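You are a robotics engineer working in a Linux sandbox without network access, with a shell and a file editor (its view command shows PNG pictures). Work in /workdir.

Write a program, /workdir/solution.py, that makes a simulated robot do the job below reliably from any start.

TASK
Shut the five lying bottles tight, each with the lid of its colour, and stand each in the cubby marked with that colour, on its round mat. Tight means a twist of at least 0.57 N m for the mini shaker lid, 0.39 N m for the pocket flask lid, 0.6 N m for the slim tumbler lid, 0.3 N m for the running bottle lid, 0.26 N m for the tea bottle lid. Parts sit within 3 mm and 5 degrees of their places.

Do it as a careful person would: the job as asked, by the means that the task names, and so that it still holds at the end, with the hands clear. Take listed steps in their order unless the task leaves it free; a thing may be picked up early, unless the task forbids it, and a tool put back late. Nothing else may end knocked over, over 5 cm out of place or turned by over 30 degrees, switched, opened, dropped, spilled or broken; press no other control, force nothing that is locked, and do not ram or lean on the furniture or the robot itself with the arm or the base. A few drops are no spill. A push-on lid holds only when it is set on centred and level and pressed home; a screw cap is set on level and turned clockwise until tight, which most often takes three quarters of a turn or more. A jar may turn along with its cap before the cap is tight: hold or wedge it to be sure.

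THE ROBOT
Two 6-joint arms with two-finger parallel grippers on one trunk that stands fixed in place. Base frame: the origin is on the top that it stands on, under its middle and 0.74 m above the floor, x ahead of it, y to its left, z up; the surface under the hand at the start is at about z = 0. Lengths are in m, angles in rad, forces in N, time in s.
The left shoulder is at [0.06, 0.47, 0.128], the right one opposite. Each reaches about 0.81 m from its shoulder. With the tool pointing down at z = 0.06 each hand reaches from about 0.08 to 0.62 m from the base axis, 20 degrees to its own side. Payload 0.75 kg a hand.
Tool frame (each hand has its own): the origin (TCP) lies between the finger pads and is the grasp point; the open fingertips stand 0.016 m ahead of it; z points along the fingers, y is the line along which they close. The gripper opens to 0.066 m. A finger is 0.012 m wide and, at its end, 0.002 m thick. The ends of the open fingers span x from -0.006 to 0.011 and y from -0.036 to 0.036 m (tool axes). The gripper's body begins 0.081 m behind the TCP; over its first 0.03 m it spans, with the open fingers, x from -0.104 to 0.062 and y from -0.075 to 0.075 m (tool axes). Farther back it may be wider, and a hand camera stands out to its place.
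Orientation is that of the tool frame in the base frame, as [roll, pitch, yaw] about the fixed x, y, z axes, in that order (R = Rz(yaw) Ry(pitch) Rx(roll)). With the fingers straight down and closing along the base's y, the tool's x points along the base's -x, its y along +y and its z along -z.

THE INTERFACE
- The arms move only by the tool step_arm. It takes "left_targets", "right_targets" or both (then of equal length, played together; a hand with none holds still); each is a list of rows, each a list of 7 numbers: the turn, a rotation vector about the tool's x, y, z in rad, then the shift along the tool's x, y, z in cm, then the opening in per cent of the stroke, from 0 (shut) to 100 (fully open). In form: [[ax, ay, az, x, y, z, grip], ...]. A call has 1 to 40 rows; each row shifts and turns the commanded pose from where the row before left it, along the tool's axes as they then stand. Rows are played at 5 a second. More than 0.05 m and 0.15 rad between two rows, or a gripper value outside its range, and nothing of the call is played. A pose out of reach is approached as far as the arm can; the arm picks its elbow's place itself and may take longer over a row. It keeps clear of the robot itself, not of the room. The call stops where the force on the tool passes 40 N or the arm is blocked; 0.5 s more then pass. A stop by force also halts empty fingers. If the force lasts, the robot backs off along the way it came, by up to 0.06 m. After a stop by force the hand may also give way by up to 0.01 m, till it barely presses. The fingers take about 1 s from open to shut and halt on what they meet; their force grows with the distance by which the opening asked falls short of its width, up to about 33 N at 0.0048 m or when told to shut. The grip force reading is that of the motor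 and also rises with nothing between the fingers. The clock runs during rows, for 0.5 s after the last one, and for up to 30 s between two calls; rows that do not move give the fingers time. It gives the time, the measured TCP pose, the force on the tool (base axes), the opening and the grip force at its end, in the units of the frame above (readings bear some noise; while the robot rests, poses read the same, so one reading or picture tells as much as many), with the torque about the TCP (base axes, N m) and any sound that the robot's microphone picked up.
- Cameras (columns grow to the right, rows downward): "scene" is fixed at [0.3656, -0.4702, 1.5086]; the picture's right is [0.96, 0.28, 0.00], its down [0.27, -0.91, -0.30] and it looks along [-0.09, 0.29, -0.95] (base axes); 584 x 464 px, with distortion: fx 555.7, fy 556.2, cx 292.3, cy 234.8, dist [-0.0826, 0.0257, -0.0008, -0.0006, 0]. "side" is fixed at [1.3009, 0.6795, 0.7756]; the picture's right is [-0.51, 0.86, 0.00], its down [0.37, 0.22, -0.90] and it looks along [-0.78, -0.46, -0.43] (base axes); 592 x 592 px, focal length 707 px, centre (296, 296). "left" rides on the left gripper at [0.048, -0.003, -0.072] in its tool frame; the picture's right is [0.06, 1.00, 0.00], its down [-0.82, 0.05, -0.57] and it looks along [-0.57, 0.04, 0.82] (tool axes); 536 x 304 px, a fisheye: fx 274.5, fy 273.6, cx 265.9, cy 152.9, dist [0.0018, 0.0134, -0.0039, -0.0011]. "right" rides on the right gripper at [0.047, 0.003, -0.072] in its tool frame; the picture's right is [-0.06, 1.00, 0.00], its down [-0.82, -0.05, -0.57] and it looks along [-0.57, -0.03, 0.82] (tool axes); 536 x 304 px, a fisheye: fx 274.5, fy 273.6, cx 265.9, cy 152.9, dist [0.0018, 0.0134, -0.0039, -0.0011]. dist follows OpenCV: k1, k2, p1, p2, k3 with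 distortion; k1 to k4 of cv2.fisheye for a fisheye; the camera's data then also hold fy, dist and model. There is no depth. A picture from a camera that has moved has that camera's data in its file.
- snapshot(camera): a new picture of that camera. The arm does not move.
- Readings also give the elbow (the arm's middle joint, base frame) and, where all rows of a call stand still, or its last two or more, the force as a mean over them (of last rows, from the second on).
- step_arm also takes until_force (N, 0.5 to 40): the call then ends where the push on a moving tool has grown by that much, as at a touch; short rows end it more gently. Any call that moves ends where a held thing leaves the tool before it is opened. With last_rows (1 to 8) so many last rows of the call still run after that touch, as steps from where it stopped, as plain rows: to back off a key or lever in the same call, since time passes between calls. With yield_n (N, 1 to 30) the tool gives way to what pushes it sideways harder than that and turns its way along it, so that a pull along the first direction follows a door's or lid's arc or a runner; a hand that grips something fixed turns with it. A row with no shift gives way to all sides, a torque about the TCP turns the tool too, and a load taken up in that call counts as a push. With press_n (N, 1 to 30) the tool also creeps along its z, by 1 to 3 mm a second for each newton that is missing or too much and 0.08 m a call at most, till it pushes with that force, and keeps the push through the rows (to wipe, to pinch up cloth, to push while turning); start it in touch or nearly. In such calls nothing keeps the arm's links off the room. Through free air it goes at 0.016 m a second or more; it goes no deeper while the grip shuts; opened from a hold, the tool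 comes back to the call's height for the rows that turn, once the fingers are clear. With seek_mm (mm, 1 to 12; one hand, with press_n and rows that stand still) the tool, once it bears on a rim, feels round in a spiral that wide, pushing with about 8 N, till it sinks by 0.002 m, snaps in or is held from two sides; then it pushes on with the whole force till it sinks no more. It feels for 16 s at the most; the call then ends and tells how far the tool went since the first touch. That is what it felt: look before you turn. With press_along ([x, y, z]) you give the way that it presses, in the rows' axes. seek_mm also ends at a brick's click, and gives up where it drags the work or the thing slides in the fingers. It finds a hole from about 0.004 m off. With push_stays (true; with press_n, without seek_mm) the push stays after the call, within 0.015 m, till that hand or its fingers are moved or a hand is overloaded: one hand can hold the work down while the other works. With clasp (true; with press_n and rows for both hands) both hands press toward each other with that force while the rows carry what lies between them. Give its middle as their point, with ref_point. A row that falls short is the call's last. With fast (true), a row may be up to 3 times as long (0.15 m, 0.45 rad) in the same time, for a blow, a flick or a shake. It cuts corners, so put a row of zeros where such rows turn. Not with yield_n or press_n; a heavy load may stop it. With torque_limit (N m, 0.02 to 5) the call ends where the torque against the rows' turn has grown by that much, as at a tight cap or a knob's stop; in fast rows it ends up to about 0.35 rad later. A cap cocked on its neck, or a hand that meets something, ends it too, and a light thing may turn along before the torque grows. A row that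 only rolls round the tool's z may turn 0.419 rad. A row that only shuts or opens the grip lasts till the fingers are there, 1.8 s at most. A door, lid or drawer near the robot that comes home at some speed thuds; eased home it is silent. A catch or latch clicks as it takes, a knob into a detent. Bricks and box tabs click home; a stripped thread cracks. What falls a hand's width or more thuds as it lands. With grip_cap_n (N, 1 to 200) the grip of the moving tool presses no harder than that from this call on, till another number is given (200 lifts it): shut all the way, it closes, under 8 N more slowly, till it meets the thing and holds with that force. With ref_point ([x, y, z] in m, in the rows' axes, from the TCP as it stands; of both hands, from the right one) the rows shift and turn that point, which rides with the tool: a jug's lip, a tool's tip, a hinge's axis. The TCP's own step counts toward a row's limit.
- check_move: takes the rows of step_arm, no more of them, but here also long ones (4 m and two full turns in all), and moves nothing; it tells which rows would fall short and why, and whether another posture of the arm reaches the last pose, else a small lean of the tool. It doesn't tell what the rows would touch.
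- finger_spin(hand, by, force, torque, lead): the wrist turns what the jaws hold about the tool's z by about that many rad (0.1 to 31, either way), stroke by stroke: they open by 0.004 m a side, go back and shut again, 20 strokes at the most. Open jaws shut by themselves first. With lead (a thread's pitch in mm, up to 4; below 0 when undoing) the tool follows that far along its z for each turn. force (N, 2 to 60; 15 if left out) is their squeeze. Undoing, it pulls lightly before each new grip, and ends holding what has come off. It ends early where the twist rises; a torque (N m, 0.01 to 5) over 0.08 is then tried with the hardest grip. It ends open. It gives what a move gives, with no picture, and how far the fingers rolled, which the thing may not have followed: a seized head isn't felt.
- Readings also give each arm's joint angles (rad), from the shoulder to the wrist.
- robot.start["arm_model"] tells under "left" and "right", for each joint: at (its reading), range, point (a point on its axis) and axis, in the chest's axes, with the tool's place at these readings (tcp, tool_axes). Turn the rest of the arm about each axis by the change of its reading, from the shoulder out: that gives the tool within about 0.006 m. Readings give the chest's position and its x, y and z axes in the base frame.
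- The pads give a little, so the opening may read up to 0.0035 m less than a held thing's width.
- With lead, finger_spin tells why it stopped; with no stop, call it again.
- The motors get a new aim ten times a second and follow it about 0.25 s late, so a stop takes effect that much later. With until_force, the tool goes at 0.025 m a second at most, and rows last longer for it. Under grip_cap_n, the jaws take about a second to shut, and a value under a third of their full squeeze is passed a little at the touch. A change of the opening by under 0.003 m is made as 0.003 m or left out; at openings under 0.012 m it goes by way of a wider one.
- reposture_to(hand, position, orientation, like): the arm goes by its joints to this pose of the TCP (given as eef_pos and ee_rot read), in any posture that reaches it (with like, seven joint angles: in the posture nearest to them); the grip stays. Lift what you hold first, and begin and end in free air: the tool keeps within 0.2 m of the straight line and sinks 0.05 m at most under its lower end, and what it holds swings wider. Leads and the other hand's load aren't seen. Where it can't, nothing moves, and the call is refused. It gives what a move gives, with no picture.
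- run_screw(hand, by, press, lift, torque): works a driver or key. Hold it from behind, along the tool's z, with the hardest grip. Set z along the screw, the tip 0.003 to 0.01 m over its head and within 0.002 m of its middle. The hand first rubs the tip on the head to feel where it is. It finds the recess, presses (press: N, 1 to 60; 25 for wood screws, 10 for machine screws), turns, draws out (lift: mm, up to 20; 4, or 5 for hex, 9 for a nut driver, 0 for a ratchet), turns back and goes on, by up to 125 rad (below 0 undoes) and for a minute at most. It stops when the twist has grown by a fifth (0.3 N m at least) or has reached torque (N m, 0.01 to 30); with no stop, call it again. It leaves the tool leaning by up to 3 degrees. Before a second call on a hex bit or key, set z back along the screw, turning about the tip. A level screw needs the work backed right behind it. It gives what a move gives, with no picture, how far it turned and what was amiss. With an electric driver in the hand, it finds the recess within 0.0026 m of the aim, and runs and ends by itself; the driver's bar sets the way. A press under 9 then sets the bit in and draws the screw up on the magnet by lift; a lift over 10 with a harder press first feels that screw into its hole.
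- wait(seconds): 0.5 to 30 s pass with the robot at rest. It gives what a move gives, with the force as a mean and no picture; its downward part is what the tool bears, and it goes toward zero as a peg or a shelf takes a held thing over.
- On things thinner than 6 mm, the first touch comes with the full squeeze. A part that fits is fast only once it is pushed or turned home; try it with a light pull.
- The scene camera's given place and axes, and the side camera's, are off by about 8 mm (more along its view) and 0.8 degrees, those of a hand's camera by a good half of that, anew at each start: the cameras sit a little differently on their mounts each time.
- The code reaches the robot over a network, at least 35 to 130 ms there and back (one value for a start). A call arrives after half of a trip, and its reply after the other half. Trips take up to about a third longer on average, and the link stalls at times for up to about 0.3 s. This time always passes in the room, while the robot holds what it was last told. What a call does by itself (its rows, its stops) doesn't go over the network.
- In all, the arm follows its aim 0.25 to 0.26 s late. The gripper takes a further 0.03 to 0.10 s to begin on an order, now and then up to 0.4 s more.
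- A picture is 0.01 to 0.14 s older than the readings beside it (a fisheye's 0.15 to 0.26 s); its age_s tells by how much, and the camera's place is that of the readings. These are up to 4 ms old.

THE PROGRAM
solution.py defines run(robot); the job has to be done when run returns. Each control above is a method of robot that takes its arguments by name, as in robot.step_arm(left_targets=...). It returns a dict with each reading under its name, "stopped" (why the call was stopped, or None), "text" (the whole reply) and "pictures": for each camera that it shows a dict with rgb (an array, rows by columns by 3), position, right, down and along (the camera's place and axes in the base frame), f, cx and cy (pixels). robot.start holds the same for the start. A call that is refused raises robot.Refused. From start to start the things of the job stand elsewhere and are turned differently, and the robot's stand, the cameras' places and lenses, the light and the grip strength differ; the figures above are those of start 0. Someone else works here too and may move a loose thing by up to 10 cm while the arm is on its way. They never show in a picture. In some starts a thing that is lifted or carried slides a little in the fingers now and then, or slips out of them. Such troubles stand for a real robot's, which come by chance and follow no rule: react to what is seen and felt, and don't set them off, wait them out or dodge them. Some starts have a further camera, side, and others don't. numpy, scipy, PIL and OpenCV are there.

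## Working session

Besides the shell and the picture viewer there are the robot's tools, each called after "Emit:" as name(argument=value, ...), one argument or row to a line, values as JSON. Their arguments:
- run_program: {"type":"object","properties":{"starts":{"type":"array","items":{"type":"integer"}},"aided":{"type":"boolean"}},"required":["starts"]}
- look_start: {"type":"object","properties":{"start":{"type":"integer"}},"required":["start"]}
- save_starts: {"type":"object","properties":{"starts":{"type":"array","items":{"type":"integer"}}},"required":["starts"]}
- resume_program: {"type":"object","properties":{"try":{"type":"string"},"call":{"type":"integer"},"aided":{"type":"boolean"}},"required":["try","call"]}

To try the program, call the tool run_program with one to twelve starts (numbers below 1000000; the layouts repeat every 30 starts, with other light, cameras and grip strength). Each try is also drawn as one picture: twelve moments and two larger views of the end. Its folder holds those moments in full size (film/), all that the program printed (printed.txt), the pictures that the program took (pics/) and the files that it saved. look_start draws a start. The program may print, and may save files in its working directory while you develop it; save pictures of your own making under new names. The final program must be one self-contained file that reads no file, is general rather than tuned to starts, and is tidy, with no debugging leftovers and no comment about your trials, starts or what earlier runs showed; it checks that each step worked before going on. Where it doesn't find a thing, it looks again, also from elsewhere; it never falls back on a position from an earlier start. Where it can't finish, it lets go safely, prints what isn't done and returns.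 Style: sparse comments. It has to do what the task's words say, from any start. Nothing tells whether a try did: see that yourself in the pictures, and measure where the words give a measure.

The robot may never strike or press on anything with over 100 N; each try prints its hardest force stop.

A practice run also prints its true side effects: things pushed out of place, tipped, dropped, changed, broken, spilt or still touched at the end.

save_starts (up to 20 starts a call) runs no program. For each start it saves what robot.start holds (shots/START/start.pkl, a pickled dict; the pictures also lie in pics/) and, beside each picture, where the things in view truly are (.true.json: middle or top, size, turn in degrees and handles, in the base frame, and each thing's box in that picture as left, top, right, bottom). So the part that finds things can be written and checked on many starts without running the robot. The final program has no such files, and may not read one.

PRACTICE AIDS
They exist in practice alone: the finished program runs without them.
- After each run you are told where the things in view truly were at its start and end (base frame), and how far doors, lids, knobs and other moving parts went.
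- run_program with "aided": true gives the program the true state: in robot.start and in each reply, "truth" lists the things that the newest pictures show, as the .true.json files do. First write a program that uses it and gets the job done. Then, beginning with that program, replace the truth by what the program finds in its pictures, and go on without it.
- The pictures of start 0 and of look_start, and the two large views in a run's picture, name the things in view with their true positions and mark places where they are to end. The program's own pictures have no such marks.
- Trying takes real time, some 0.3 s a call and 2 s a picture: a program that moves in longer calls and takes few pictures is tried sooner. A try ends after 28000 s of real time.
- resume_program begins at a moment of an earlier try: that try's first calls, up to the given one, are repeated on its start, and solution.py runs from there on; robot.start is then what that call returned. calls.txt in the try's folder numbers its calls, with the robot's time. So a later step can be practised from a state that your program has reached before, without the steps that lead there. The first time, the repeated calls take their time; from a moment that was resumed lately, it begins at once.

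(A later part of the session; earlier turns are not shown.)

```bash
cd /workdir; cat src/10_geometry.py src/20_vision.py
```

```text
"""Screws the matching lid onto each of five lying bottles and stands it in the cubby of its colour."""
import itertools

import cv2
import numpy as np
from scipy.spatial.distance import cdist
from scipy.spatial.transform import Rotation

DEG = np.pi / 180
SIDE = {'left': 1, 'right': -1}
OTHER = {'left': 'right', 'right': 'left'}
X, Y, Z = np.eye(3)


# ---------------------------------------------------------------- geometry

def unit(v):
    return v / np.maximum(np.linalg.norm(v, axis=-1, keepdims=True), 1e-12)


def rotation(vector):
    return Rotation.from_rotvec(vector).as_matrix()


def rotvec(R):
    return Rotation.from_matrix(R).as_rotvec()


def pose(R, p):
    T = np.eye(4)
    T[:3, :3], T[:3, 3] = R, p
    return T


def shift(p):
    return pose(np.eye(3), p)


def turn(axis, angle):
    """Turn about axis 0, 1 or 2; an array of angles gives a stack of poses."""
    i, j = (axis + 1) % 3, (axis + 2) % 3
    T = np.tile(np.eye(4), np.shape(angle) + (1, 1))
    T[..., i, i] = T[..., j, j] = np.cos(angle)
    T[..., j, i] = np.sin(angle)
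    T[..., i, j] = -np.sin(angle)
    return T


def grid(*axes):
    return np.stack(np.meshgrid(*axes, indexing='ij'), -1).reshape(-1, len(axes)).T


def placed(x, y, z, yaw=0.0):
    """Level poses; arrays give a stack of them."""
    x, y, z, yaw = np.broadcast_arrays(x, y, z, yaw)
    T = turn(2, yaw)
    T[..., :3, 3] = np.stack([x, y, z], -1)
    return T


def inverse(T):
    return pose(T[:3, :3].T, -T[:3, :3].T @ T[:3, 3])


def apply(T, points):
    moved = np.asarray(points) @ np.swapaxes(T[..., :3, :3], -1, -2)
    return moved + (T[..., None, :3, 3] if np.ndim(points) > 1 else T[..., :3, 3])


def between(A, B, share):
    R = A[:3, :3] @ rotation(share * rotvec(A[:3, :3].T @ B[:3, :3]))
    return pose(R, A[:3, 3] + share * (B[:3, 3] - A[:3, 3]))


def apart(A, B):
    return np.linalg.norm(B[:3, 3] - A[:3, 3]), np.linalg.norm(rotvec(A[:3, :3].T @ B[:3, :3]))


def bearing(v):
    return np.arctan2(v[1], v[0])


def angle_between(a, b):
    return np.arccos(np.clip(unit(a) @ unit(b), -1, 1))


def aim(p, yaw, pitch, roll=0.0):
    """Tool pose at p that heads toward yaw and dips by pitch; at roll 0 its camera is underneath."""
    return shift(p) @ turn(2, yaw) @ turn(1, np.pi / 2 + pitch) @ turn(2, roll)


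# ---------------------------------------------------------------- kinematics

UPPER_ARM = np.array([0.05955, 0, 0.3])
FOREARM, HAND = 0.3, 0.1997
JOINT_AXIS = (2, 1, 1, 2, 1, 2)
LOW = np.array([-3.054, -1.815, 0.035, -3.054, 0.25, -3.054])  # the wrist keeps to one side of straight
HIGH = np.array([3.054, 1.221, 3.106, 3.054, 2.199, 3.054])
LINKS = [shift(p) for p in ([0, 0, 0], [0, 0, 0], UPPER_ARM, [0, 0, 0], [0, 0, FOREARM], [0, 0, HAND])]


def shoulder(side):
    return np.array([0.06, 0.47 * SIDE[side], 0.128])


def joint_signs(side):
    return np.where(np.equal(JOINT_AXIS, 2), -SIDE[side], 1)


def link_frames(side, q):
    """Frames of the six links, the tool last, for one posture or a stack of them."""
    q = np.asarray(q) * joint_signs(side)
    T, frames = shift(shoulder(side)), []
    for j in range(6):
        T = T @ LINKS[j] @ turn(JOINT_AXIS[j], q[..., j])
        frames.append(T)
    return np.stack(frames, -3)


def forward(side, q):
    return link_frames(side, q)[..., 5, :, :]


def joint_screws(side, q):
    """One column a joint: the turn that it gives and the speed of the point at the base origin."""
    F = link_frames(side, q)
    axes = F[range(6), :3, JOINT_AXIS] * joint_signs(side)[:, None]
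    return np.c_[axes, np.cross(F[:, :3, 3], axes)].T


def solve_joints(side, T):
    """Elbow-up joint angles for a tool pose or a stack of them; NaN where it is out of reach."""
    wrist = T[..., :3, 3] - HAND * T[..., :3, 2] - shoulder(side)
    heading = np.arctan2(wrist[..., 1], wrist[..., 0])
    span, upper = np.linalg.norm(wrist, axis=-1), np.linalg.norm(UPPER_ARM)
    crank = np.arctan2(UPPER_ARM[0], UPPER_ARM[2])
    with np.errstate(invalid='ignore'):
        lift = (np.arccos(wrist[..., 2] / span) - crank
                - np.arccos((upper ** 2 + span ** 2 - FOREARM ** 2) / (2 * upper * span)))
        bend = crank + np.arccos((span ** 2 - upper ** 2 - FOREARM ** 2) / (2 * upper * FOREARM))
    M = np.swapaxes(turn(2, heading) @ turn(1, lift + bend), -1, -2) @ T
    q = [heading, lift, bend, np.arctan2(M[..., 1, 2], M[..., 0, 2]),
         np.arccos(np.clip(M[..., 2, 2], -1, 1)), np.arctan2(M[..., 2, 1], -M[..., 2, 0])]
    return np.stack(q, -1) * joint_signs(side)


def read_pose(reading, side):
    return pose(Rotation.from_euler('xyz', reading[side + '_ee_rot']).as_matrix(), reading[side + '_eef_pos'])


def read_joints(reading, side):
    """Joint angles, sharpened by the tool pose, which is read more finely."""
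    q = np.delete(np.array(reading[side + '_joint angles'], float), 2)
    T, F, S = read_pose(reading, side), forward(side, q), joint_screws(side, q)
    J = np.r_[S[:3] / 7e-4, (S[3:] + np.cross(S[:3].T, F[:3, 3]).T) / 1e-4, np.eye(6) / 1e-3]
    miss = np.r_[rotvec(T[:3, :3] @ F[:3, :3].T) / 7e-4, (T[:3, 3] - F[:3, 3]) / 1e-4, np.zeros(6)]
    return q + np.linalg.lstsq(J, miss, rcond=None)[0]


# ---------------------------------------------------------------- pictures

# hue and its half range in degrees, least and most chroma, least and most brightness against the table
TINTS = {
    'blue': (241, 25, 0.28, 9, 0.08, 1.1),
    'green': (170, 19, 0.2, 9, 0.06, 9),
    'orange': (52, 16, 0.58, 9, 0.12, 9),
    'pink': (-2, 24, 0.16, 9, 0.08, 9),
    'cream': (78, 24, 0.075, 0.27, 0.36, 9),
    'wood': (61, 22, 0.2, 0.62, 0.05, 0.85),
}


def band(x, low, high, soft):
    return np.clip(np.minimum(x - low, high - x) / soft + 0.5, 0, 1)


def colourfulness(rgb):
    """Hue and chroma as one complex number."""
    log = np.log(np.maximum(rgb, 0) + 0.03)
    return log[..., 0] - log[..., 1] + 1j * ((log[..., 0] + log[..., 1]) / 2 - log[..., 2])


def likeness(rgb, tint, faded=False):
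    """How much white-balanced colours look like a tint, from 0 to 1; sheen fades a colour."""
    colour = colourfulness(rgb)
    chroma, bright = np.abs(colour), rgb.max(-1)
    if tint == 'black':
        return band(bright, -1, 0.36, 0.1) * band(chroma * (bright + 0.03), -1, 0.042, 0.02)
    if tint == 'grey':
        return band(bright, 0.5, 9, 0.1) * band(chroma, -1, 0.06, 0.03)
    hue, spread, c0, c1, v0, v1 = TINTS[tint]
    off = (np.angle(colour) / DEG - hue + 180) % 360 - 180
    c0 = max(c0 / 2, 0.075) if faded else c0
    return band(off, -spread, spread, 10) * band(chroma, c0, c1, c0 / 2) * band(bright, v0, v1, v0 / 2)


class View:
    """A picture with its lens; points are given in the camera's frame."""

    def __init__(self, picture, white=None):
        self.rgb, self.f = picture['rgb'], picture['f']
        self.K = np.array([[self.f, 0, picture['cx']], [0, picture.get('fy', self.f), picture['cy']], [0, 0, 1]])
        self.dist = np.array(picture.get('dist', np.zeros(5)), float)
        self.fisheye = picture.get('model') == 'fisheye'
        u, _, v = np.linalg.svd(np.array([picture['right'], picture['down'], picture['along']]).T)
        self.stated = pose(u @ v, picture['position'])
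        self.white = self.table_grey() if white is None else white
        self.image = (self.rgb / self.white).astype(np.float32)

    def table_grey(self):
        spots = np.mgrid[0.28:0.46:0.01, -0.5:0.5:0.01, 0:1].reshape(3, -1).T
        px = self.project(apply(inverse(self.stated), spots))
        px = px[self.inside(px)].round().astype(int)
        colours = self.rgb[px[:, 1], px[:, 0]].astype(float)
        level = colours.min(1)
        return np.median(colours[level > 0.6 * np.percentile(level, 80)], 0)

    def inside(self, px):
        return ((px >= 1) & (px <= np.array(self.rgb.shape[1::-1]) - 2)).all(-1)

    def project(self, points):
        k, xy, z = self.dist, points[..., :2], points[..., 2:]
        if self.fisheye:
            theta = np.arctan2(np.linalg.norm(xy, axis=-1, keepdims=True), z)
            xy = unit(xy) * np.where(theta < 1.5, theta * np.polyval([*k[3::-1], 1], theta ** 2), 9)
        else:
            xy = np.clip(xy / np.maximum(z, 1e-3), -2, 2)
            r2 = (xy ** 2).sum(-1, keepdims=True)
            xy = xy * (np.polyval([k[4], k[1], k[0], 1], r2) + 2 * (xy @ k[[3, 2]])[..., None]) + r2 * k[[3, 2]]
        return xy * np.diag(self.K)[:2] + self.K[:2, 2]

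    def rays(self, px):
        lens = cv2.fisheye if self.fisheye else cv2
        xy = lens.undistortPoints(np.asarray(px, float).reshape(-1, 1, 2), self.K, self.dist)[:, 0]
        return unit(np.c_[xy, np.ones(len(xy))])

    def across(self, points, normals, offsets):
        """Colours at pixel offsets along the normals of points, and whether they lie in the picture."""
        px = self.project(unit(points)[:, None] + np.asarray(offsets)[:, None] / self.f * normals[:, None])
        px = px.astype(np.float32)
        return cv2.remap(self.image, px[..., 0], px[..., 1], cv2.INTER_LINEAR), self.inside(px)

    def edges(self, points, normals, tint, reach):
        """How many pixels the border of a tint lies outside each point, and how sure that is."""
        offsets = np.arange(-reach - 3, reach + 3.1, 0.5)
        colours, seen = self.across(points, normals, offsets)
        count = len(offsets) - 12

        def mean(first, last):
            return sum(colours[:, k:k + count] for k in range(first, last)) / (last - first)

        inner, outer = mean(0, 4), mean(9, 13)
        sure = likeness(inner, tint, tint != 'wood') * (1 - likeness(outer, tint)) * (seen[:, :count] & seen[:, 12:])
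        if tint != 'black':
            sure *= band(np.abs(colourfulness(outer) / (colourfulness(inner) + 1e-6) - 1), 0.35, np.inf, 0.2)
        step = inner - outer
        # against the table, shadows blur the step in brightness, so lean on the step in colour
        shade = {'black': 0, 'cream': 0.85}.get(tint, 0.5) * (outer.mean(-1, keepdims=True) > 0.45)
        contrast = step - shade * step.mean(-1, keepdims=True)
        full = np.maximum((step * contrast).sum(-1), 1e-4)
        sharp = ((mean(4, 6) - mean(7, 9)) * contrast).sum(-1) / full
        score = sure * sharp.clip(0, 1) * np.linalg.norm(contrast, axis=-1) ** 0.5
        i = np.arange(len(points))
        j = np.argmax(score * np.exp(-0.7 * (offsets[6:-6] / reach) ** 2), 1)
        near = colours[i[:, None], j[:, None] + np.arange(3, 10)] - outer[i, j, None]
        covered = ((near * contrast[i, j, None]).sum(-1) / full[i, j, None]).clip(-0.15, 1.15)
        sure = sure[i, j] * (sharp[i, j] > 0.3)
        if tint != 'black':
            sure = sure * (1 - likeness(outer[i, j], 'black'))
        return offsets[j + 6] + (covered.sum(1) - 3.5) / 2, sure


# ---------------------------------------------------------------- shapes
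# outline(eye, f) lists (tint, points, outward normals) of the colour borders seen from eye

def outward(points, tangents, away, eye):
    normals = unit(np.cross(tangents, points - eye))
    return normals * np.sign((normals * away).sum(1))[:, None]


class Solid:
    """A body of revolution about z. Profile rows: radius, height, 1 if coloured up to the next row."""

    def __init__(self, tint, profile):
        self.tint, self.profile = tint, np.array(profile, float)
        self.radius, self.height = self.profile[:, :2].max(0)
        self.middle = Z * self.height / 2

    def hit(self, eye, rays):
        """For each ray: whether it first meets a coloured face, and how far off it meets any."""
        depth, coloured = np.full(len(rays), np.inf), np.zeros(len(rays))
        for (r0, h0, colour), (r1, h1, _) in zip(self.profile, self.profile[1:]):
            with np.errstate(all='ignore'):
                if h0 == h1:
                    t = (h0 - eye[2]) / rays[:, 2]
                    r = np.linalg.norm(eye[:2] + t[:, None] * rays[:, :2], axis=1)
                    meets = [(t, (r - r0) * (r - r1) <= 0)]
                else:
                    k = (r1 - r0) / (h1 - h0)
                    r = r0 + k * (eye[2] - h0)
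                    a = (rays ** 2) @ [1, 1, -k * k]
                    b = rays @ [eye[0], eye[1], -r * k]
                    root = np.sqrt(b * b - a * (eye[:2] @ eye[:2] - r * r))
                    meets = [(t, np.abs(eye[2] + t * rays[:, 2] - (h0 + h1) / 2) <= abs(h1 - h0) / 2)
                             for t in ((-b - root) / a, (-b + root) / a)]
                for t, on_face in meets:
                    first = on_face & (t > 0) & (t < depth)
                    depth[first], coloured[first] = t[first], colour
        return coloured, depth

    def depth(self, eye, rays):
        near = np.linalg.norm(np.cross(self.middle - eye, rays), axis=1) < np.hypot(self.radius, self.height / 2)
        depth = np.full(len(rays), np.inf)
        if near.any():
            depth[near] = self.hit(eye, rays[near])[1]
        return depth

    def filling(self):
        """Points well inside the coloured part."""
        painted = self.profile[:-1, 2] * np.diff(self.profile[:, 1]) > 0.011
        low, high = self.profile[:-1][painted, 1].min() + 0.004, self.profile[1:][painted, 1].max() - 0.004
        h, a = grid(np.linspace(low, high, 2 + int((high - low) / 0.02)), np.arange(8) * np.pi / 4)
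        r = 0.75 * np.interp(h, self.profile[1:-1, 1], self.profile[1:-1, 0])
        return np.c_[r * np.cos(a), r * np.sin(a), h]

    def outline(self, eye, f):
        step = 5 * np.linalg.norm(eye - self.middle) / f
        points, tangents = [], []
        for (r0, h0, colour), (r1, h1, _) in zip(self.profile, self.profile[1:]):
            if r0 > 0:
                a = np.linspace(0, 2 * np.pi, int(np.clip(2 * np.pi * r0 / step, 24, 90)), endpoint=False) + 0.01
                points.append(np.c_[r0 * np.cos(a), r0 * np.sin(a), h0 + 0 * a])
                tangents.append(np.c_[-np.sin(a), np.cos(a), 0 * a])
            if h0 == h1 or not colour:
                continue
            graze = (r0 + (r1 - r0) / (h1 - h0) * (eye[2] - h0)) / max(np.hypot(*eye[:2]), 1e-9)
            if abs(graze) < 1:
                count = int(np.clip(abs(h1 - h0) / step, 1, 40))
                for a in np.arctan2(eye[1], eye[0]) + np.array([1, -1]) * np.arccos(graze):
                    radial = np.array([np.cos(a), np.sin(a), 0])
                    run = (r1 - r0) * radial + (h1 - h0) * Z
                    points.append(r0 * radial + h0 * Z + (np.arange(count)[:, None] + 0.5) / count * run)
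                    tangents.append(np.tile(run, (count, 1)))
        points = np.vstack(points)
        rays = unit(points - eye)
        normals = unit(np.cross(np.vstack(tangents), rays))
        probes = np.vstack([rays + px / f * normals for px in (-2.5, -0.01, 0.01, 2.5)])
        a, b, c, d = self.hit(eye, probes)[0].reshape(4, -1)
        border = (a == b) & (b != c) & (c == d)
        return [(self.tint, points[border], (normals * (b - c)[:, None])[border])]

    def distance(self, points):
        d = np.stack([np.hypot(points[..., 0], points[..., 1]) - self.radius,
                      np.abs(points[..., 2] - self.height / 2) - self.height / 2], -1)
        return np.linalg.norm(d.clip(0), axis=-1) + d.max(-1).clip(max=0)

    def spheres(self):
        r = min(self.radius, self.height / 2)
        core = [(0, 0, h, r) for h in np.linspace(r, self.height - r, int(self.height / r))]
        rims = [((self.radius - 0.005) * np.cos(a), (self.radius - 0.005) * np.sin(a), h, 0.005)
                for a in np.arange(8) * np.pi / 4 for h in (0.005, self.height - 0.005)]
        return np.array(core + rims)


class Fingers:
    """The straight edges of the two fingers in the tool's frame."""
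    CORNERS = np.array([[8.7, 0.2, 17.3], [-1.1, -0.2, 16.3], [-25.7, 6.7, -50], [18.7, 24.6, -35]]) / 1000
    middle = np.zeros(3)

    def __init__(self, width):
        self.width = width

    def outline(self, eye, f):
        found = []
        for mirror in (1, -1):
            P = (self.CORNERS + Y * self.width / 2) * [1, mirror, 1]
            for i, j, count in ((0, 1, 8), (1, 2, 20), (0, 3, 20)):
                points = np.linspace(P[i], P[j], count + 5)[2:-3]
                found.append((points, outward(points, P[j] - P[i], points - P.mean(0), eye)))
        return [('black', *map(np.vstack, zip(*found)))]


class Rack:
    """The row of cubbies; its origin is on the table under the middle mat, x out of the openings."""
    PITCH, MAT, FLOOR, TOP, BOARD = 0.12785, 0.038, 0.012, 0.234, 0.012
    BACK, FRONT, LIP, HALF = -0.0565, 0.0355, 0.048, 0.3255
    TAG_HALF, TAG_DEPTH = 0.035, 0.0327
    middle, tint = np.zeros(3), 'wood'

    def __init__(self, order):
        self.order = order
        walls = [((self.BACK, y - self.BOARD / 2, 0), (self.FRONT, y + self.BOARD / 2, self.TOP))
                 for y in (np.arange(6) - 2.5) * self.PITCH]
        self.boxes = np.array(walls + [
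            ((self.BACK, -self.HALF, 0), (self.LIP, self.HALF, self.FLOOR)),
            ((self.BACK, -self.HALF, self.TOP - self.BOARD), (self.FRONT, self.HALF, self.TOP)),
            ((self.BACK, -self.HALF, 0), (self.BACK + self.BOARD, self.HALF, self.TOP))])

    def mat(self, tint):
        return np.array([0, (self.order.index(tint) - 2) * self.PITCH, self.FLOOR])

    def depth(self, eye, rays):
        with np.errstate(all='ignore'):
            t = (self.boxes - eye) / rays[:, None, None]
        enter, leave = t.min(2).max(-1), t.max(2).min(-1)
        return np.where((enter < leave) & (enter > 0), enter, np.inf).min(1)

    def outline(self, eye, f):
        found = []
        a = np.arange(40) * np.pi / 20
        ring = np.c_[np.cos(a), np.sin(a), 0 * a]
        k = np.linspace(-0.8, 0.8, 6)
        tag = np.r_[np.c_[0 * k - 1, k, 0 * k], np.c_[k, 0 * k + 1, 0 * k], np.c_[k, 0 * k - 1, 0 * k]]
        for tint in self.order:
            points = self.mat(tint) + self.MAT * ring
            free = np.all([self.depth(eye, unit(p - eye)) > np.linalg.norm(p - eye, axis=1) - 0.003
                           for p in (points, points + 0.005 * ring)], 0)
            found.append((tint, points[free], outward(points, np.cross(Z, ring), ring, eye)[free]))
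            if eye[2] > self.TOP + 0.05:
                centre = [self.FRONT - self.TAG_DEPTH / 2, self.mat(tint)[1], self.TOP]
                points, away = centre + tag * [self.TAG_DEPTH / 2, self.TAG_HALF, 0], np.trunc(tag)
                found.append((tint, points, outward(points, np.cross(Z, away), away, eye)))
        lines = [((x, -self.HALF, z), (x, self.HALF, z), 40) for x, z in (
            (self.LIP, 0), (self.LIP, self.FLOOR), (self.BACK, 0), (self.BACK, self.TOP), (self.FRONT, self.TOP))]
        for y in (-self.HALF, self.HALF):
            lines += [((self.BACK, y, z), (self.FRONT, y, z), 8) for z in (0, self.TOP)]
            lines += [((x, y, 0), (x, y, self.TOP), 8) for x in (self.BACK, self.FRONT)]
        points = np.vstack([np.linspace(p, q, n + 2)[1:-1] for p, q, n in lines])
        rays = unit(points - eye)
        normals = unit(np.cross(np.vstack([np.tile(np.subtract(q, p), (n, 1)) for p, q, n in lines]), rays))
        b, c = (np.isfinite(self.depth(eye, rays + px / f * normals)) for px in (-0.4, 0.4))
        return found + [('wood', points[b != c], (normals * (1.0 * b - c)[:, None])[b != c])]

    def distance(self, points):
        d = np.abs(points[..., None, :] - self.boxes.mean(1)) - np.ptp(self.boxes, axis=1) / 2
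        return (np.linalg.norm(d.clip(0), axis=-1) + d.max(-1).clip(max=0)).min(-1)


class Model:
    """Sizes of one bottle and its lid, given in mm, and the twist that shuts it."""
    NECK, FOOT, BEVEL = 0.0206, 0.0078, 0.001

    def __init__(self, name, tint, twist, steel, bottle, lid):
        self.name, self.tint, self.twist = name, tint, twist
        r, neck, length, slope = np.array(bottle) / 1000
        lid_r, self.skirt, boss_r, boss_h, cover = np.array(lid) / 1000
        self.neck, self.seat = neck, length - cover
        bare = 0 if steel else 1
        foot = [(0, 0, 0), (r, 0, 0), (r, self.FOOT, 1)] if steel else [(0, 0, 1), (r, 0, 1)]
        body = foot + [(r, length - self.NECK - slope, 1), (neck, length - self.NECK, bare)]
        boss = [(boss_r, self.skirt, bare), (boss_r, self.skirt + boss_h, bare)] if boss_r else []
        lid = [(lid_r, 0, 1), (lid_r, self.skirt - self.BEVEL, 1), (lid_r - self.BEVEL, self.skirt, 1),
               *boss, (0, self.skirt + boss_h, 1)]
        self.bottle = Solid(tint, body + [(neck, length, bare), (0, length, bare)])
        self.lid = Solid(tint, [(0, 0, 1)] + lid)
        self.shut = Solid(tint, body + [(neck, self.seat, 1)] + [(a, h + self.seat, c) for a, h, c in lid])


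# bottle: radius, neck radius, length, shoulder height
# lid: radius, height, radius and height of the boss on its top, depth of the neck in it when shut
MODELS = {m.tint: m for m in (
    Model('mini shaker', 'pink', 0.57, False, (27, 23.2, 145, 2), (28.2, 23.3, 0, 0, 16)),
    Model('pocket flask', 'blue', 0.39, True, (23.65, 19.3, 158.3, 3.3), (23.6, 31.6, 12.45, 0.9, 16)),
    Model('slim tumbler', 'cream', 0.6, True, (27.2, 23.3, 135.5, 3.4), (27.4, 25.5, 0, 0, 16)),
    Model('running bottle', 'green', 0.3, False, (25.5, 16.1, 158, 13.7), (21.6, 25.7, 7.5, 9, 16)),
    Model('tea bottle', 'orange', 0.26, True, (25.6, 20.75, 150.1, 3.5), (25.05, 27.8, 14, 0.7, 16)))}
```

```bash
cd /workdir; cat src/30_world.py src/40_motion.py
```

```text
# ---------------------------------------------------------------- estimate of the scene

def about(point):
    """Maps a twist about the base origin to the same twist about point."""
    M = np.eye(6)
    M[3:, :3] = np.cross(point, np.eye(3))
    return M


class Belief:
    """Mean and covariance of all that is estimated."""

    def __init__(self):
        self.x, self.P = np.zeros(0), np.zeros((0, 0))

    def add(self, sigma):
        slots = len(self.x) + np.arange(len(sigma))
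        self.x, self.P = np.pad(self.x, (0, len(sigma))), np.pad(self.P, (0, len(sigma)))
        self.loosen(slots, sigma)
        return slots

    def copy(self):
        return self.x.copy(), self.P.copy()

    def restore(self, copy):
        self.x, self.P = (a.copy() for a in copy)

    def loosen(self, slots, sigma, keep=1.0):
        keep = np.broadcast_to(keep, len(slots))
        self.x[slots] *= keep
        self.P[slots] *= keep[:, None]
        self.P[:, slots] *= keep
        self.P[slots, slots] += np.square(sigma)


class Frame:
    """An uncertain pose, fixed in the room or riding on a parent; sigma lists three turns, then three shifts."""

    def __init__(self, belief, T, sigma, parent=None, shape=None):
        self.belief, self.slots, self.shape = belief, belief.add(np.zeros(6)), shape
        self.put(T, sigma, parent)

    def put(self, T, sigma, parent=None):
        self.rest, self.parent = T, parent
        self.belief.loosen(self.slots, sigma, 0.0)

    def loosen(self, sigma):
        self.belief.loosen(self.slots, sigma)

    @property
    def local(self):
        x = self.belief.x[self.slots]
        return pose(rotation(x[:3]) @ self.rest[:3, :3], self.rest[:3, 3] + x[3:])

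    @property
    def T(self):
        return self.parent.T @ self.local if self.parent else self.local

    def motion(self):
        """The twist of this frame for a change of each estimated number."""
        J = self.parent.motion() if self.parent else np.zeros((6, len(self.belief.x)))
        R = self.parent.T[:3, :3] if self.parent else np.eye(3)
        J[:, self.slots] += about(-self.T[:3, 3]) @ np.kron(np.eye(2), R)
        return J


class Linkage:
    """Where an arm truly is: its readings plus fixed offsets, the play of the gears and a rest that wanders."""
    OFFSET = np.array([0.6, 1, 1, 1.5, 2, 3]) * DEG
    WANDER = np.array([0.12, 0.12, 0.15, 0.15, 0.2, 0.2]) * DEG
    PLAY = np.array([0.17, 0, 0, 0, 0, 0]) * DEG
    PLAY_SIGMA = np.array([0.15, 0.1, 0.1, 0.15, 0.15, 0.2]) * DEG

    def __init__(self, belief, side, reading):
        self.belief, self.side = belief, side
        self.offset, self.wander, self.play = (belief.add(s) for s in (self.OFFSET, self.WANDER, self.PLAY_SIGMA))
        belief.x[self.play] = self.PLAY
        self.read, self.flank = read_joints(reading, side), np.zeros(6)

    def advance(self, postures):
        for q in postures:
            step = q - self.read
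            self.flank = np.clip(self.flank + step / (0.3 * DEG), -1, 1)
            keep = np.exp(-np.abs(step) / 0.15 - np.abs(step[:5]).sum() / 0.6)
            self.belief.loosen(self.wander, self.WANDER * np.sqrt(1 - keep ** 2), keep)
            self.read = q

    @property
    def error(self):
        x = self.belief.x
        return x[self.offset] + x[self.wander] - self.flank * x[self.play]

    @property
    def q(self):
        return self.read + self.error

    @property
    def T(self):
        return forward(self.side, self.q)

    def motion(self):
        J, screws = np.zeros((6, len(self.belief.x))), joint_screws(self.side, self.q)
        J[:, self.offset] = J[:, self.wander] = screws
        J[:, self.play] = -screws * self.flank
        return J


def unhidden(eye, points, scenery, tint=None):
    """Which points no thing hides from eye; a thing of the given tint also spoils those that it lies behind."""
    free, distance = np.ones(len(points), bool), np.linalg.norm(points - eye, axis=1)
    for T, shape in scenery:
        depth = shape.depth(apply(inverse(T), eye), unit(points - eye) @ T[:3, :3])
        free &= np.isinf(depth) if shape.tint == tint else depth > distance - 0.002
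    return free


class Sighting:
    """The colour borders of one thing as measured in one picture."""
    MISFIT = np.array([0.15 * DEG] * 3 + [0.00025] * 3)

    def __init__(self, view, camera, thing, scenery, reach=None):
        belief, Tc, To = thing.belief, camera.T, thing.T
        M, centre = inverse(Tc) @ To, apply(To, thing.shape.middle)
        self.J = about(centre) @ (thing.motion() - camera.motion())
        scenery = [(other.T, other.shape) for other in scenery if other is not thing]
        parts = []
        for tint, points, normals in thing.shape.outline(inverse(M)[:3, 3], view.f):
            seen = view.inside(view.project(apply(M, points)))
            if seen.any():
                seen[seen] = unhidden(Tc[:3, 3], apply(To, points[seen]), scenery, tint)
            if seen.any():
                parts.append((tint, apply(M, points[seen]), normals[seen] @ M[:3, :3].T))
        self.count = sum(len(p) for _, p, _ in parts)
        if self.count < 6:
            self.count = self.support = self.against = 0
            return
        points, normals = (np.vstack([part[k] for part in parts]) for k in (1, 2))
        zoom = view.f / np.linalg.norm(points, axis=1, keepdims=True)
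        pull = normals @ Tc[:3, :3].T * zoom
        self.A = np.c_[np.cross(apply(Tc, points) - centre, pull), pull]
        self.noise = np.hypot(0.5, 0.0003 * np.median(zoom))
        self.least = 8 * np.sqrt(0.5 * self.noise)
        spread = np.sqrt(np.einsum('ij,jk,ik->i', self.A, self.J @ belief.P @ self.J.T, self.A).max())
        self.reach = float(np.clip(3 * spread + 2 if reach is None else reach, self.least, 45))
        self.miss, self.sure = map(np.concatenate, zip(*[view.edges(p, n, t, self.reach) for t, p, n in parts]))
        inner, _ = view.across(points, normals, [-3])
        self.support = self.sure @ (np.abs(self.miss) < 2.4 * self.noise)
        self.against = (likeness(inner[:, 0], 'grey') @ (self.sure < 0.3)
                        + self.sure @ (np.abs(self.miss) > 3.5 * self.noise))
        self.pixels = view.project(points)

    def information(self, change, scale):
        scale = max(scale, 1.5 * self.noise)
        weight = self.sure / (1 + ((self.miss - self.A @ (self.J @ change)) / scale) ** 2) / (scale / 1.5) ** 2
        A = np.c_[self.A, self.miss]
        swell = weight @ A  # all borders may be seen too far out or in together
        N = A.T @ (weight[:, None] * A) - np.outer(swell, swell) / (weight.sum() + self.noise ** -2)
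        N = np.linalg.solve(np.eye(6) + N[:6, :6] * self.MISFIT ** 2, N[:6])
        return self.J.T @ N[:, :6] @ self.J, self.J.T @ N[:, 6]


def fit(view, camera, things, scenery=()):
    """Moves the belief till the things' outlines match the picture; gives the sightings."""
    belief = camera.belief
    prior, P = belief.x.copy(), belief.P
    sightings = {t: s for t in things for s in [Sighting(view, camera, t, scenery)] if s.count}
    settled = 0
    while sightings and settled < 2:
        settled += all(s.reach < 1.1 * s.least for s in sightings.values())
        change = np.zeros(len(prior))
        for share in (0.5, 0.25, 0.15):
            H, g = map(sum, zip(*[s.information(change, share * s.reach) for s in sightings.values()]))
            P = np.linalg.solve(np.eye(len(prior)) + belief.P @ H, belief.P)
            change = prior + P @ (g + H @ (belief.x - prior)) - belief.x
        belief.x = belief.x + change
        sightings = {t: s for t, old in sightings.items()
                     for s in [Sighting(view, camera, t, scenery, 0.6 * old.reach)] if s.count}
    belief.P = (P + P.T) / 2
    return sightings


# ---------------------------------------------------------------- clearance and routes

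class Trouble(Exception):
    """A step did not go as it should."""


def arm_cover():
    """Spheres round the links, in mm: link, x, y, z, radius, and the way they slide as the fingers open."""
    rows = []
    for s in (1, -1):
        rows += [(1, 60, 22 * s, 300, 31, 0), (1, 25, 20 * s, 295, 28, 0)]
        rows += [(2, 0, (28 - 22 * t) * s, 200 * t, 23, 0) for t in np.linspace(0.2, 1, 5)]
        rows += [(3, 3, 10 * s, z, 26, 0) for z in (235, 268, 300)]
        rows += [(5, x, y * s, -92, 20, 0) for x in (-12, 8) for y in (20, 57)]
        rows += [(5, -97, 10 * s, -111, 17, 0), (5, -75, 10 * s, -119, 16, 0)]
        rows += [(5, x, y * s, z, r, s) for x, y, z, r in (
            (4, 0, 12, 4.5), (4, 2, 3, 6), (2, 4.5, -10, 8), (-7, 10, -27, 9), (9, 10, -27, 9),
            (-14, 14, -48, 12), (15, 14, -48, 12), (0, 16, -66, 17))]
    rows += [(1, 0, 0, z, 26, 0) for z in range(130, 280, 24)]
    rows += [(4, 0, 0, 35, 32, 0), (5, 0, 0, -140, 30, 0), (5, -8, 0, -105, 33, 0), (5, -48, 0, -118, 16, 0),
             (5, 50, 0, -80, 14, 0), (5, 30, 0, -82, 16, 0)]
    rows = np.array(rows)
    return rows[:, 0].astype(int), rows[:, 1:4] / 1000, rows[:, 4] / 1000, rows[:, 5]


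COVER_LINK, COVER_AT, COVER_RADIUS, COVER_SLIDE = arm_cover()


def arm_spheres(side, q, width):
    F = link_frames(side, q)[..., COVER_LINK, :3, :]
    at = COVER_AT + np.outer(COVER_SLIDE, Y) * width / 2
    return np.einsum('...ij,...j->...i', F[..., :3], at) + F[..., 3], COVER_RADIUS


class Space:
    """How far one arm and its load stay from the table, the rack, the things and the other arm."""
    TOUCH = 0.012  # allowance for what is meant to come near the table or the cubby's floor
    SPAN = 0.67

    def __init__(self, side, width, rack, things, other=None, load=None):
        self.side, self.width, self.other = side, width, other
        self.rack, self.things = (inverse(rack.T), rack.shape), [(inverse(T), shape) for T, shape in things]
        self.load = np.zeros((0, 4))
        if load:
            T, shape = load
            self.load = np.c_[apply(T, shape.spheres()[:, :3]), shape.spheres()[:, 3]]

    def gap(self, postures, landing=False):
        postures = np.asarray(postures)
        gaps = np.full(postures.shape[:-1], -1.0)
        valid = ((postures > LOW) & (postures < HIGH)).all(-1)
        q = postures[valid]
        if len(q):
            gaps[valid] = np.concatenate([self.measure(q[k:k + 300], landing) for k in range(0, len(q), 300)])
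        return gaps

    def measure(self, q, landing):
        centres, radii = arm_spheres(self.side, q, self.width)
        tool = forward(self.side, q)
        carried = np.einsum('nij,kj->nki', tool[:, :3, :3], self.load[:, :3]) + tool[:, None, :3, 3]
        centres, radii = np.concatenate([centres, carried], 1), np.r_[radii, self.load[:, 3]]
        raised = centres + np.outer(np.r_[0.5 * np.abs(COVER_SLIDE), np.full(len(self.load), 2)], Z) * self.TOUCH * landing
        near = [raised[..., 2], self.SPAN - np.abs(centres[..., 1]),
                self.rack[1].distance(apply(self.rack[0], np.where(centres[..., 2:] < 0.06, raised, centres)))]
        near += [shape.distance(apply(T, centres)) for T, shape in self.things]
        foot = np.hypot(*np.moveaxis(centres[..., :2] - shoulder(self.side)[:2], -1, 0)) - 0.12
        near.append(np.where(np.r_[COVER_LINK > 2, np.ones(len(self.load), bool)], foot, 1))
        if self.other:
            apart_ = cdist(centres.reshape(-1, 3), self.other[0]) - self.other[1]
            near.append(apart_.min(1).reshape(len(q), -1))
        return (np.min(near, 0) - radii).min(1)


def fill(corners, step=0.03):
    """Postures along the straight joint-space legs between corners."""
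    legs = [np.linspace(a, b, 1 + max(1, int(np.ceil((np.abs(b - a) * REACH).max() / step / REACH[0]))))[1:]
            for a, b in zip(corners, corners[1:])]
    return np.vstack([corners[:1]] + legs)


REACH = np.array([0.55, 0.55, 0.45, 0.25, 0.25, 0.12])  # about how far a radian of each joint moves the hand


def route(space, start, goal, margin=0.025, keep_low=False):
    """A short way between two postures, bent by two random corners where the straight one is not clear."""
    if not followable(np.array([goal, goal])):
        raise Trouble('out of the reach of the %s arm' % space.side)
    ends = space.gap([start, goal])
    rng = np.random.default_rng(0)
    best, least = None, np.inf
    spread = np.array([1, 1, 1, 1.5, 1.2, 1.5])
    corners = np.array([start + (goal - start) / 3, goal + (start - goal) / 3])

    def cost(pair):
        path = fill([start, *pair, goal], 0.04)
        run = np.r_[0, np.cumsum(np.linalg.norm(np.diff(path, axis=0) * REACH, axis=1))]
        wanted = np.minimum(margin, np.minimum(ends[0] + 0.25 * run, ends[1] + 0.25 * (run[-1] - run)) - 0.002)
        short = (wanted - space.gap(path)).clip(0)
        height = forward(space.side, path)[:, 2, 3].mean() * 3 * keep_low
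        return run[-1] + height + 30 * short.max() + 5 * short.mean() * len(path) ** 0.5, short.max(), path

    for attempt in range(700):
        scale = rng.choice([0.05, 0.12, 0.3, 0.6])
        pair = corners + (attempt > 0) * scale * spread * rng.normal(size=(2, 6)) * (rng.random((2, 6)) < 0.5)
        if attempt % 10 == 1:
            pair = np.array([start, goal]) + rng.random() * np.array([0, -0.5, -0.1, 0, 0, 0])
        pair = pair.clip(LOW + 0.02, HIGH - 0.02)
        value, short, path = cost(pair)
        if value < least:
            corners, least, best = pair, value, (short, path)
        if best[0] == 0 and (attempt >= 120 or attempt == 0 and not keep_low):
            break
    if best[0] > margin / 2:
        raise Trouble('no clear way for the %s arm' % space.side)
    return best[1]


def straight(side, A, B):
    distance, angle = apart(A, B)
    shares = np.linspace(0, 1, 2 + int(max(distance / 0.008, angle / 0.04)))
    return solve_joints(side, np.array([between(A, B, share) for share in shares]))


def followable(path):
    return bool(((path > LOW) & (path < HIGH)).all() and np.abs(np.diff(path, axis=0)).max() < 0.4)


# ---------------------------------------------------------------- moving an arm

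def yielding(side, q):
    """How far each joint trails its aim through friction, and how far it droops under the arm's weight."""
    weight = np.linalg.norm(link_frames(side, q)[[2, 4, 5], :2, 3] - shoulder(side)[:2], axis=1) @ [7.2, 9.3, 4]
    return np.array([4, 0.5 + 1.35 * weight, 5.5, 3, 2, 4.5]) / 1000, np.array([0, 3.8 * weight, 0, 0, 0, 0]) / 1000


class Arm:
    FINEST = np.array([0.7, 1.2, 1.5, 2, 2, 3]) / 1000

    def __init__(self, world, side):
        self.world, self.side = world, side
        self.linkage = Linkage(world.belief, side, world.reading)
        self.tool = Frame(world.belief, np.eye(4), [0, 0, 0, 0.0003, 0.0003, 0.0015], self.linkage, Fingers(self.width))
        self.flank, self.opening, self.load = np.zeros(6), 100, None

    @property
    def width(self):
        return self.world.reading[self.side + '_width']

    @property
    def force(self):
        return np.array(self.world.reading[self.side + '_contact_force'])

    @property
    def T(self):
        return self.tool.T

    @property
    def q(self):
        return solve_joints(self.side, self.T)

    def spheres(self):
        return arm_spheres(self.side, self.q, self.width)

    def to_read(self, postures):
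        """What the joints read when the fingers truly are where these postures put them."""
        return solve_joints(self.side, forward(self.side, postures) @ inverse(self.tool.local)) - self.linkage.error

    def call(self, control, passed=(), **arguments):
        reading = self.world.reading = getattr(self.world.robot, control)(**arguments)
        self.linkage.advance([*passed, read_joints(reading, self.side)])
        other = self.world.arms[OTHER[self.side]]
        other.linkage.advance([read_joints(reading, other.side)])
        return reading

    def play(self, postures, rest=1, **options):
        """Runs the joints through postures, aiming past them by their friction; gives the reason of a stop."""
        q, flank, aims = self.linkage.read, self.flank, []
        for posture in [q, *postures]:
            flank = np.clip(flank + (posture - q) / self.FINEST, -1, 1)
            friction, droop = yielding(self.side, posture)
            aims.append(posture + flank * friction - droop)
            q = posture
        poses = forward(self.side, np.array(aims))
        steps = [inverse(A) @ B for A, B in zip(poses, poses[1:])] + [np.eye(4)] * rest
        rows = [[*rotvec(S[:3, :3]).tolist(), *(100 * S[:3, 3]).tolist(), self.opening] for S in steps]
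        stopped = self.call('step_arm', postures[:-1], **{self.side + '_targets': rows}, **options)['stopped']
        self.flank = np.clip((aims[-1] + droop - self.linkage.read) / friction, -1, 1)
        return stopped

    def follow(self, path, speed, **options):
        """Runs along a path of true postures, easing in and out."""
        path = self.to_read(path)
        path += np.linspace(1, 0, len(path))[:, None] * (self.linkage.read - path[0])
        poses = forward(self.side, path)
        moves = np.array([apart(A, B) for A, B in zip(poses, poses[1:])])
        ticks = np.max([moves[:, 0] / (speed / 5), moves[:, 1] / 0.085, np.abs(np.diff(path, axis=0)).max(1) / 0.13], 0)
        clock = np.r_[0, np.cumsum(ticks + 1e-6)]
        count = int(np.ceil(clock[-1] + 1.5))
        pace = np.minimum(1, np.minimum(np.arange(count) + 1, count - np.arange(count)) / 2.5)
        when = np.cumsum(pace) / pace.sum() * clock[-1]
        postures = np.array([np.interp(when, clock, joint) for joint in path.T]).T
        for part in np.array_split(postures, 1 + count // 39):
            stopped = self.play(part, **options)
            if stopped:
                raise Trouble('the %s arm was stopped: %s' % (self.side, stopped))

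    def glide(self, T, speed=0.06, **options):
        path = straight(self.side, self.T, T)
        if not followable(path):
            raise Trouble('the %s arm cannot go straight there' % self.side)
        self.follow(path, speed, **options)

    def travel(self, T, margin=0.025):
        space = self.world.space(self)
        self.follow(route(space, self.q, solve_joints(self.side, T), margin, bool(self.load)), 0.13 if self.load else 0.17)

    def settle(self, T, within=0.001):
        """Nudges the arm till the tool is at T."""
        for _ in range(5):
            distance, angle = apart(self.T, T)
            if distance < within and angle < 8 * within:
                return
            self.glide(T)

    def grip(self, opening, rows=2, **options):
        self.opening = opening
        self.play([], rows, **options)
```

```bash
cd /workdir; cat src/50_scene.py; cat dev/d2.py; cat solution.py
```

```text
# ---------------------------------------------------------------- finding and following things

UPRIGHT, LYING, OVERTURNED = 0, np.pi / 2, np.pi  # how far the axis of a resting thing leans
CIRCLE = turn(2, np.arange(12) * np.pi / 6)[:, :3, 0]


def resting(shape, lean, x, y, yaw, floor=0.0):
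    """Poses of a thing at rest with its middle over x, y; its top points toward yaw when it lies."""
    height = shape.radius if lean == LYING else shape.height / 2
    return placed(x, y, floor + height, yaw) @ turn(1, lean) @ shift(-shape.middle)


class Thing(Frame):
    def __init__(self, belief, model, shape):
        super().__init__(belief, np.eye(4), np.zeros(6), shape=shape)
        self.model, self.found = model, False

    @property
    def middle(self):
        return apply(self.T, self.shape.middle)

    @property
    def lean(self):
        return (UPRIGHT, LYING, OVERTURNED)[int(round(angle_between(self.T[:3, 2], Z) / LYING))]

    def rest_at(self, T, sigma):
        lying = abs(T[2, 2]) < 0.5
        self.put(T, [0, 0, lying * sigma / self.shape.height * 2, sigma, sigma, 0])
        self.found = True

    def unsettle(self):
        """Allows for a slide between the fingers, or for a push along the table."""
        if self.parent:
            self.loosen([0.5 * DEG, 6 * DEG, 0.5 * DEG, 0.006, 0.0005, 0.006])
        else:
            self.loosen([0, 0, 0.1 * (self.lean == LYING), 0.008, 0.008, 0])


class World:
    TABLE = np.arange(0.1, 0.54, 0.006), np.arange(-0.7, 0.7, 0.006)

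    def __init__(self, robot):
        self.robot, self.reading, self.belief = robot, robot.start, Belief()
        self.arms = {side: Arm(self, side) for side in SIDE}
        self.bottles = {tint: Thing(self.belief, m, m.bottle) for tint, m in MODELS.items()}
        self.lids = {tint: Thing(self.belief, m, m.lid) for tint, m in MODELS.items()}
        self.rack = Frame(self.belief, np.eye(4), np.zeros(6), shape=Rack([]))
        self.cameras, self.views = {}, {name: View(picture) for name, picture in robot.start['pictures'].items()}
        for name, view in self.views.items():
            if name in SIDE:
                tool, mount = self.arms[name].tool, inverse(read_pose(self.reading, name)) @ view.stated
                self.cameras[name] = Frame(self.belief, mount, [0.3 * DEG] * 3 + [0.005] * 3, tool)
                fit(view, self.cameras[name], [tool])
            else:
                self.cameras[name] = Frame(self.belief, view.stated, [0.6 * DEG] * 3 + [0.008] * 3)

    @property
    def wanted(self):
        return [*self.bottles.values(), *self.lids.values()]

    @property
    def things(self):
        return [thing for thing in self.wanted if thing.found]

    @property
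    def scenery(self):
        return [self.rack, *self.things]

    def space(self, arm, ignore=(), load=None, width=None):
        things = [(t.T, t.shape) for t in self.things if t is not arm.load and t not in ignore]
        load = load or arm.load and (arm.load.local, arm.load.shape)
        return Space(arm.side, width or arm.width, self.rack, things, self.arms[OTHER[arm.side]].spheres(), load)

    def snapshot(self, name):
        picture = self.robot.snapshot(camera=name)['pictures'][name]
        self.views[name] = View(picture, self.views[name].white)

    def colours(self, name, points):
        """What the newest picture shows at these points; black outside it."""
        view = self.views[name]
        px = view.project(apply(inverse(self.cameras[name].T), points.reshape(-1, 3)))
        inside = view.inside(px)
        px = np.where(inside[:, None], px, 0).round().astype(int)
        return (view.image[px[:, 1], px[:, 0]] * inside[:, None]).reshape(points.shape)

    def find_rack(self, name):
        """Looks for the top board with its five tags, and reads their order."""
        along, across = grid([0.008, 0.027], np.linspace(-0.028, 0.028, 3))
        tags = np.array([np.c_[along, across + k * Rack.PITCH, along * 0 + Rack.TOP] for k in range(-2, 3)])
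        along, across = grid([-0.048, -0.008], np.linspace(-0.318, 0.318, 16))
        board = np.c_[along, across, along * 0 + Rack.TOP]
        x, y, yaw = grid(np.arange(0.08, 0.36, 0.007), np.arange(-0.2, 0.2, 0.008), np.arange(-12, 13, 3) * DEG)
        poses = placed(x, y, 0, yaw)
        colours = self.colours(name, apply(poses, board))
        wooden = (likeness(colours, 'wood') - likeness(colours, 'grey')).mean(1)
        likely = np.argsort(-wooden)[:3000]
        colours = self.colours(name, apply(poses[likely], tags.reshape(-1, 3)))
        tinted = np.array([likeness(colours, tint).reshape(-1, 5, 6).mean(2) for tint in MODELS])
        orders = np.array(list(itertools.permutations(range(5))))
        match = tinted[orders, :, range(5)].mean(1) + wooden[likely]
        order, best = np.unravel_index(match.argmax(), match.shape)
        if (tinted[orders[order], best, range(5)] > 0.4).sum() < 2:
            return 0
        self.rack.shape = Rack([list(MODELS)[k] for k in orders[order]])
        self.rack.put(poses[likely[best]], [0, 0, 2 * DEG, 0.02, 0.02, 0])
        return (tinted[orders[order], best, range(5)] > 0.4).sum()

    def guesses(self, name, thing, leans):
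        """Resting poses in which the thing would cover patches of its colour."""
        shape, eye = thing.shape, self.cameras[name].T[:3, 3]
        scenery = [(t.T, t.shape) for t in self.scenery if t is not thing]

        def cover(poses, filling):
            points = apply(poses, filling)
            colours = self.colours(name, points)
            tinted = likeness(colours, shape.tint)
            tinted[tinted > 0] *= unhidden(eye, points[tinted > 0], scenery, shape.tint)
            return (tinted - likeness(colours, 'grey') / 2).mean(1)

        x, y = grid(*self.TABLE)
        room = self.rack.shape.distance(apply(inverse(self.rack.T), np.c_[x, y, 0 * x + 0.03]))
        x, y = x[room > 0.015], y[room > 0.015]
        floor = Rack.FLOOR * (self.rack.shape.distance(apply(inverse(self.rack.T), np.c_[x, y, 0 * x + 0.005])) < 0)
        for lean in leans:
            middles = apply(resting(shape, lean, x, y, 0, floor), shape.middle)
            likely = np.argsort(-cover(placed(*middles.T), 0.017 * CIRCLE))[:300]
            k, yaw = grid(likely, np.arange(0, 2 * np.pi, 7.5 * DEG) if lean == LYING else [0.0])
            k = k.astype(int)
            poses = resting(shape, lean, x[k], y[k], yaw, floor[k])
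            scores = cover(poses, shape.filling())
            best = scores.argmax()
            if scores[best] > 0.3:
                yield poses[best]
                if lean == LYING:
                    yield poses[np.where(np.cos(yaw - yaw[best]) < -0.95, scores, -1).argmax()]

    def glint(self, name, thing, T):
        """How unlike the plain table the picture is where the neck of an open bottle would be."""
        if thing.shape is not thing.model.bottle:
            return 0
        neck = apply(T, 0.7 * thing.model.neck * CIRCLE + Z * (thing.shape.height - 0.006))
        return min(1, 5 * np.abs(self.colours(name, neck).max(-1) - 1).std())

    def trial(self, name, thing, place):
        """How well a thing fits the picture after place() has set it somewhere; the belief stays as it was."""
        saved = self.belief.copy(), thing.rest, thing.parent, thing.found
        place()
        seen = fit(self.views[name], self.cameras[name], [thing], self.scenery).get(thing)
        score = 0
        if seen:
            score = seen.support - seen.against + 0.2 * seen.support * self.glint(name, thing, thing.T)
            score *= score < 0 or seen.support > max(9, 0.3 * seen.count, 2 * seen.against)
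        self.belief.restore(saved[0])
        thing.rest, thing.parent, thing.found = saved[1:]
        return score

    def find(self, name, thing, *options):
        """Takes the best of the given ways to place a thing and of those that the newest picture suggests."""
        options = list(options)
        if not thing.parent:
            options += [lambda T=T: thing.rest_at(T, 0.008) for T in self.guesses(name, thing, (UPRIGHT, LYING))]
        scores = [self.trial(name, thing, place) for place in options]
        if options and max(scores) > 0:
            options[int(np.argmax(scores))]()
            return True
        return False

    def study(self, name):
        """Corrects the belief by the newest picture, and searches it for what is not where it was."""
        view, camera, before = self.views[name], self.cameras[name], self.belief.copy()
        seen = fit(view, camera, self.scenery, self.scenery)
        doubtful = [t for t in self.things if t in seen and seen[t].against > 4 + 0.4 * seen[t].support]
        missing = [t for t in self.wanted if not t.found]
        if not doubtful and not missing:
            return seen
        self.belief.restore(before)
        fit(view, camera, [t for t in self.scenery if t not in doubtful], self.scenery)
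        changed = []
        for thing in doubtful:
            old = seen[thing]
            if self.trial(name, thing, thing.unsettle) > max(0, old.support - old.against) + 5:
                self.find(name, thing, thing.unsettle)
                changed.append(thing)
            elif old.against > max(2 * old.support, 0.4 * old.count) and not thing.parent:
                thing.found = False
                missing.append(thing)
        changed += [thing for thing in sorted(missing, key=self.wanted.index) if self.find(name, thing)]
        seen.update(fit(view, camera, changed, self.scenery))
        return seen

    def look(self, name):
        self.snapshot(name)
        return self.study(name)
from core import *
import pickle,json,time,sys,glob
from aid import truth_frame,diff
from base import readlog
class R: pass
def errs(w,tr,rel):
    out=[];E=[]
    for t in w.wanted:
        nm=t.model.name+' lid'*int(t.shape.height<.05); k=t.model.tint[:2]+'L'*int(t.shape.height<.05)
        if not t.found: out.append(k+' MISSING'); continue
        sh,T=truth_frame(tr[nm]); E.append((k,t.middle-apply(T,sh.middle),angle_between(T[:3,2],t.T[:3,2])/DEG))
    med=np.median([e[1] for e in E],0)
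    return 'med %s max %.1f'%((med[:2]*1000).round(1),max(np.linalg.norm(e[1]-med) for e in E)*1000), out+['%s %.0fmm %.0fdeg'%(nm,np.linalg.norm(d-med)*1000,a) for nm,d,a in E if np.linalg.norm(d-med)>.015 or a>5]
for s in sys.argv[1].split(','):
    run='/workdir/runs/016_start'+s; L=readlog(run); r=R(); r.start=L[0][3]; t0=time.time(); tr={t['name']:t for t in r.start['truth']}
    w=World(r); w.find_rack('scene'); fit(w.views['scene'],w.cameras['scene'],[w.rack]); k=0
    for n,name,kw,res in L[1:]:
        if 'clock' in res:
            w.reading=res
            for h in SIDE: w.arms[h].linkage.advance([read_joints(res,h)])
        for c,p in res.get('pictures',{}).items():
            w.views[c]=View(p,w.views[c].white); S=w.study(c); k+=1
            np.save(run+'/dbg_%03d.npy'%n,np.vstack([np.c_[x.pixels,np.where(x.sure<.3,0,1+(np.abs(x.miss)>1))] for x in S.values()]))
            e=errs(w,tr,0)
            if k in (1,5) or e[1]: print(s,n,c,*e,(w.rack.T[:2,3]*1000).round(1) if k==5 else '','%.0fs'%(time.time()-t0),flush=True)
import sys; sys.path.insert(0,'/workdir/dev')
from core import *
from base import Log
def run(robot):
    robot=Log(robot); w=World(robot); w.find_rack('scene'); fit(w.views['scene'],w.cameras['scene'],[w.rack])
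    for h in SIDE: w.arms[h].travel(aim([.27,.55*SIDE[h],.28],0,90*DEG))
    robot.snapshot(camera='scene')
    for h in SIDE:
        a=w.arms[h]; s=SIDE[h]
        for T in (aim([.38,.37*s,.22],0,105*DEG),aim([.38,.12*s,.23],-60*s*DEG,90*DEG,-1.2*s)):
            a.travel(T); robot.snapshot(camera=h)
        a.travel(aim([.27,.55*s,.28],0,90*DEG))
```

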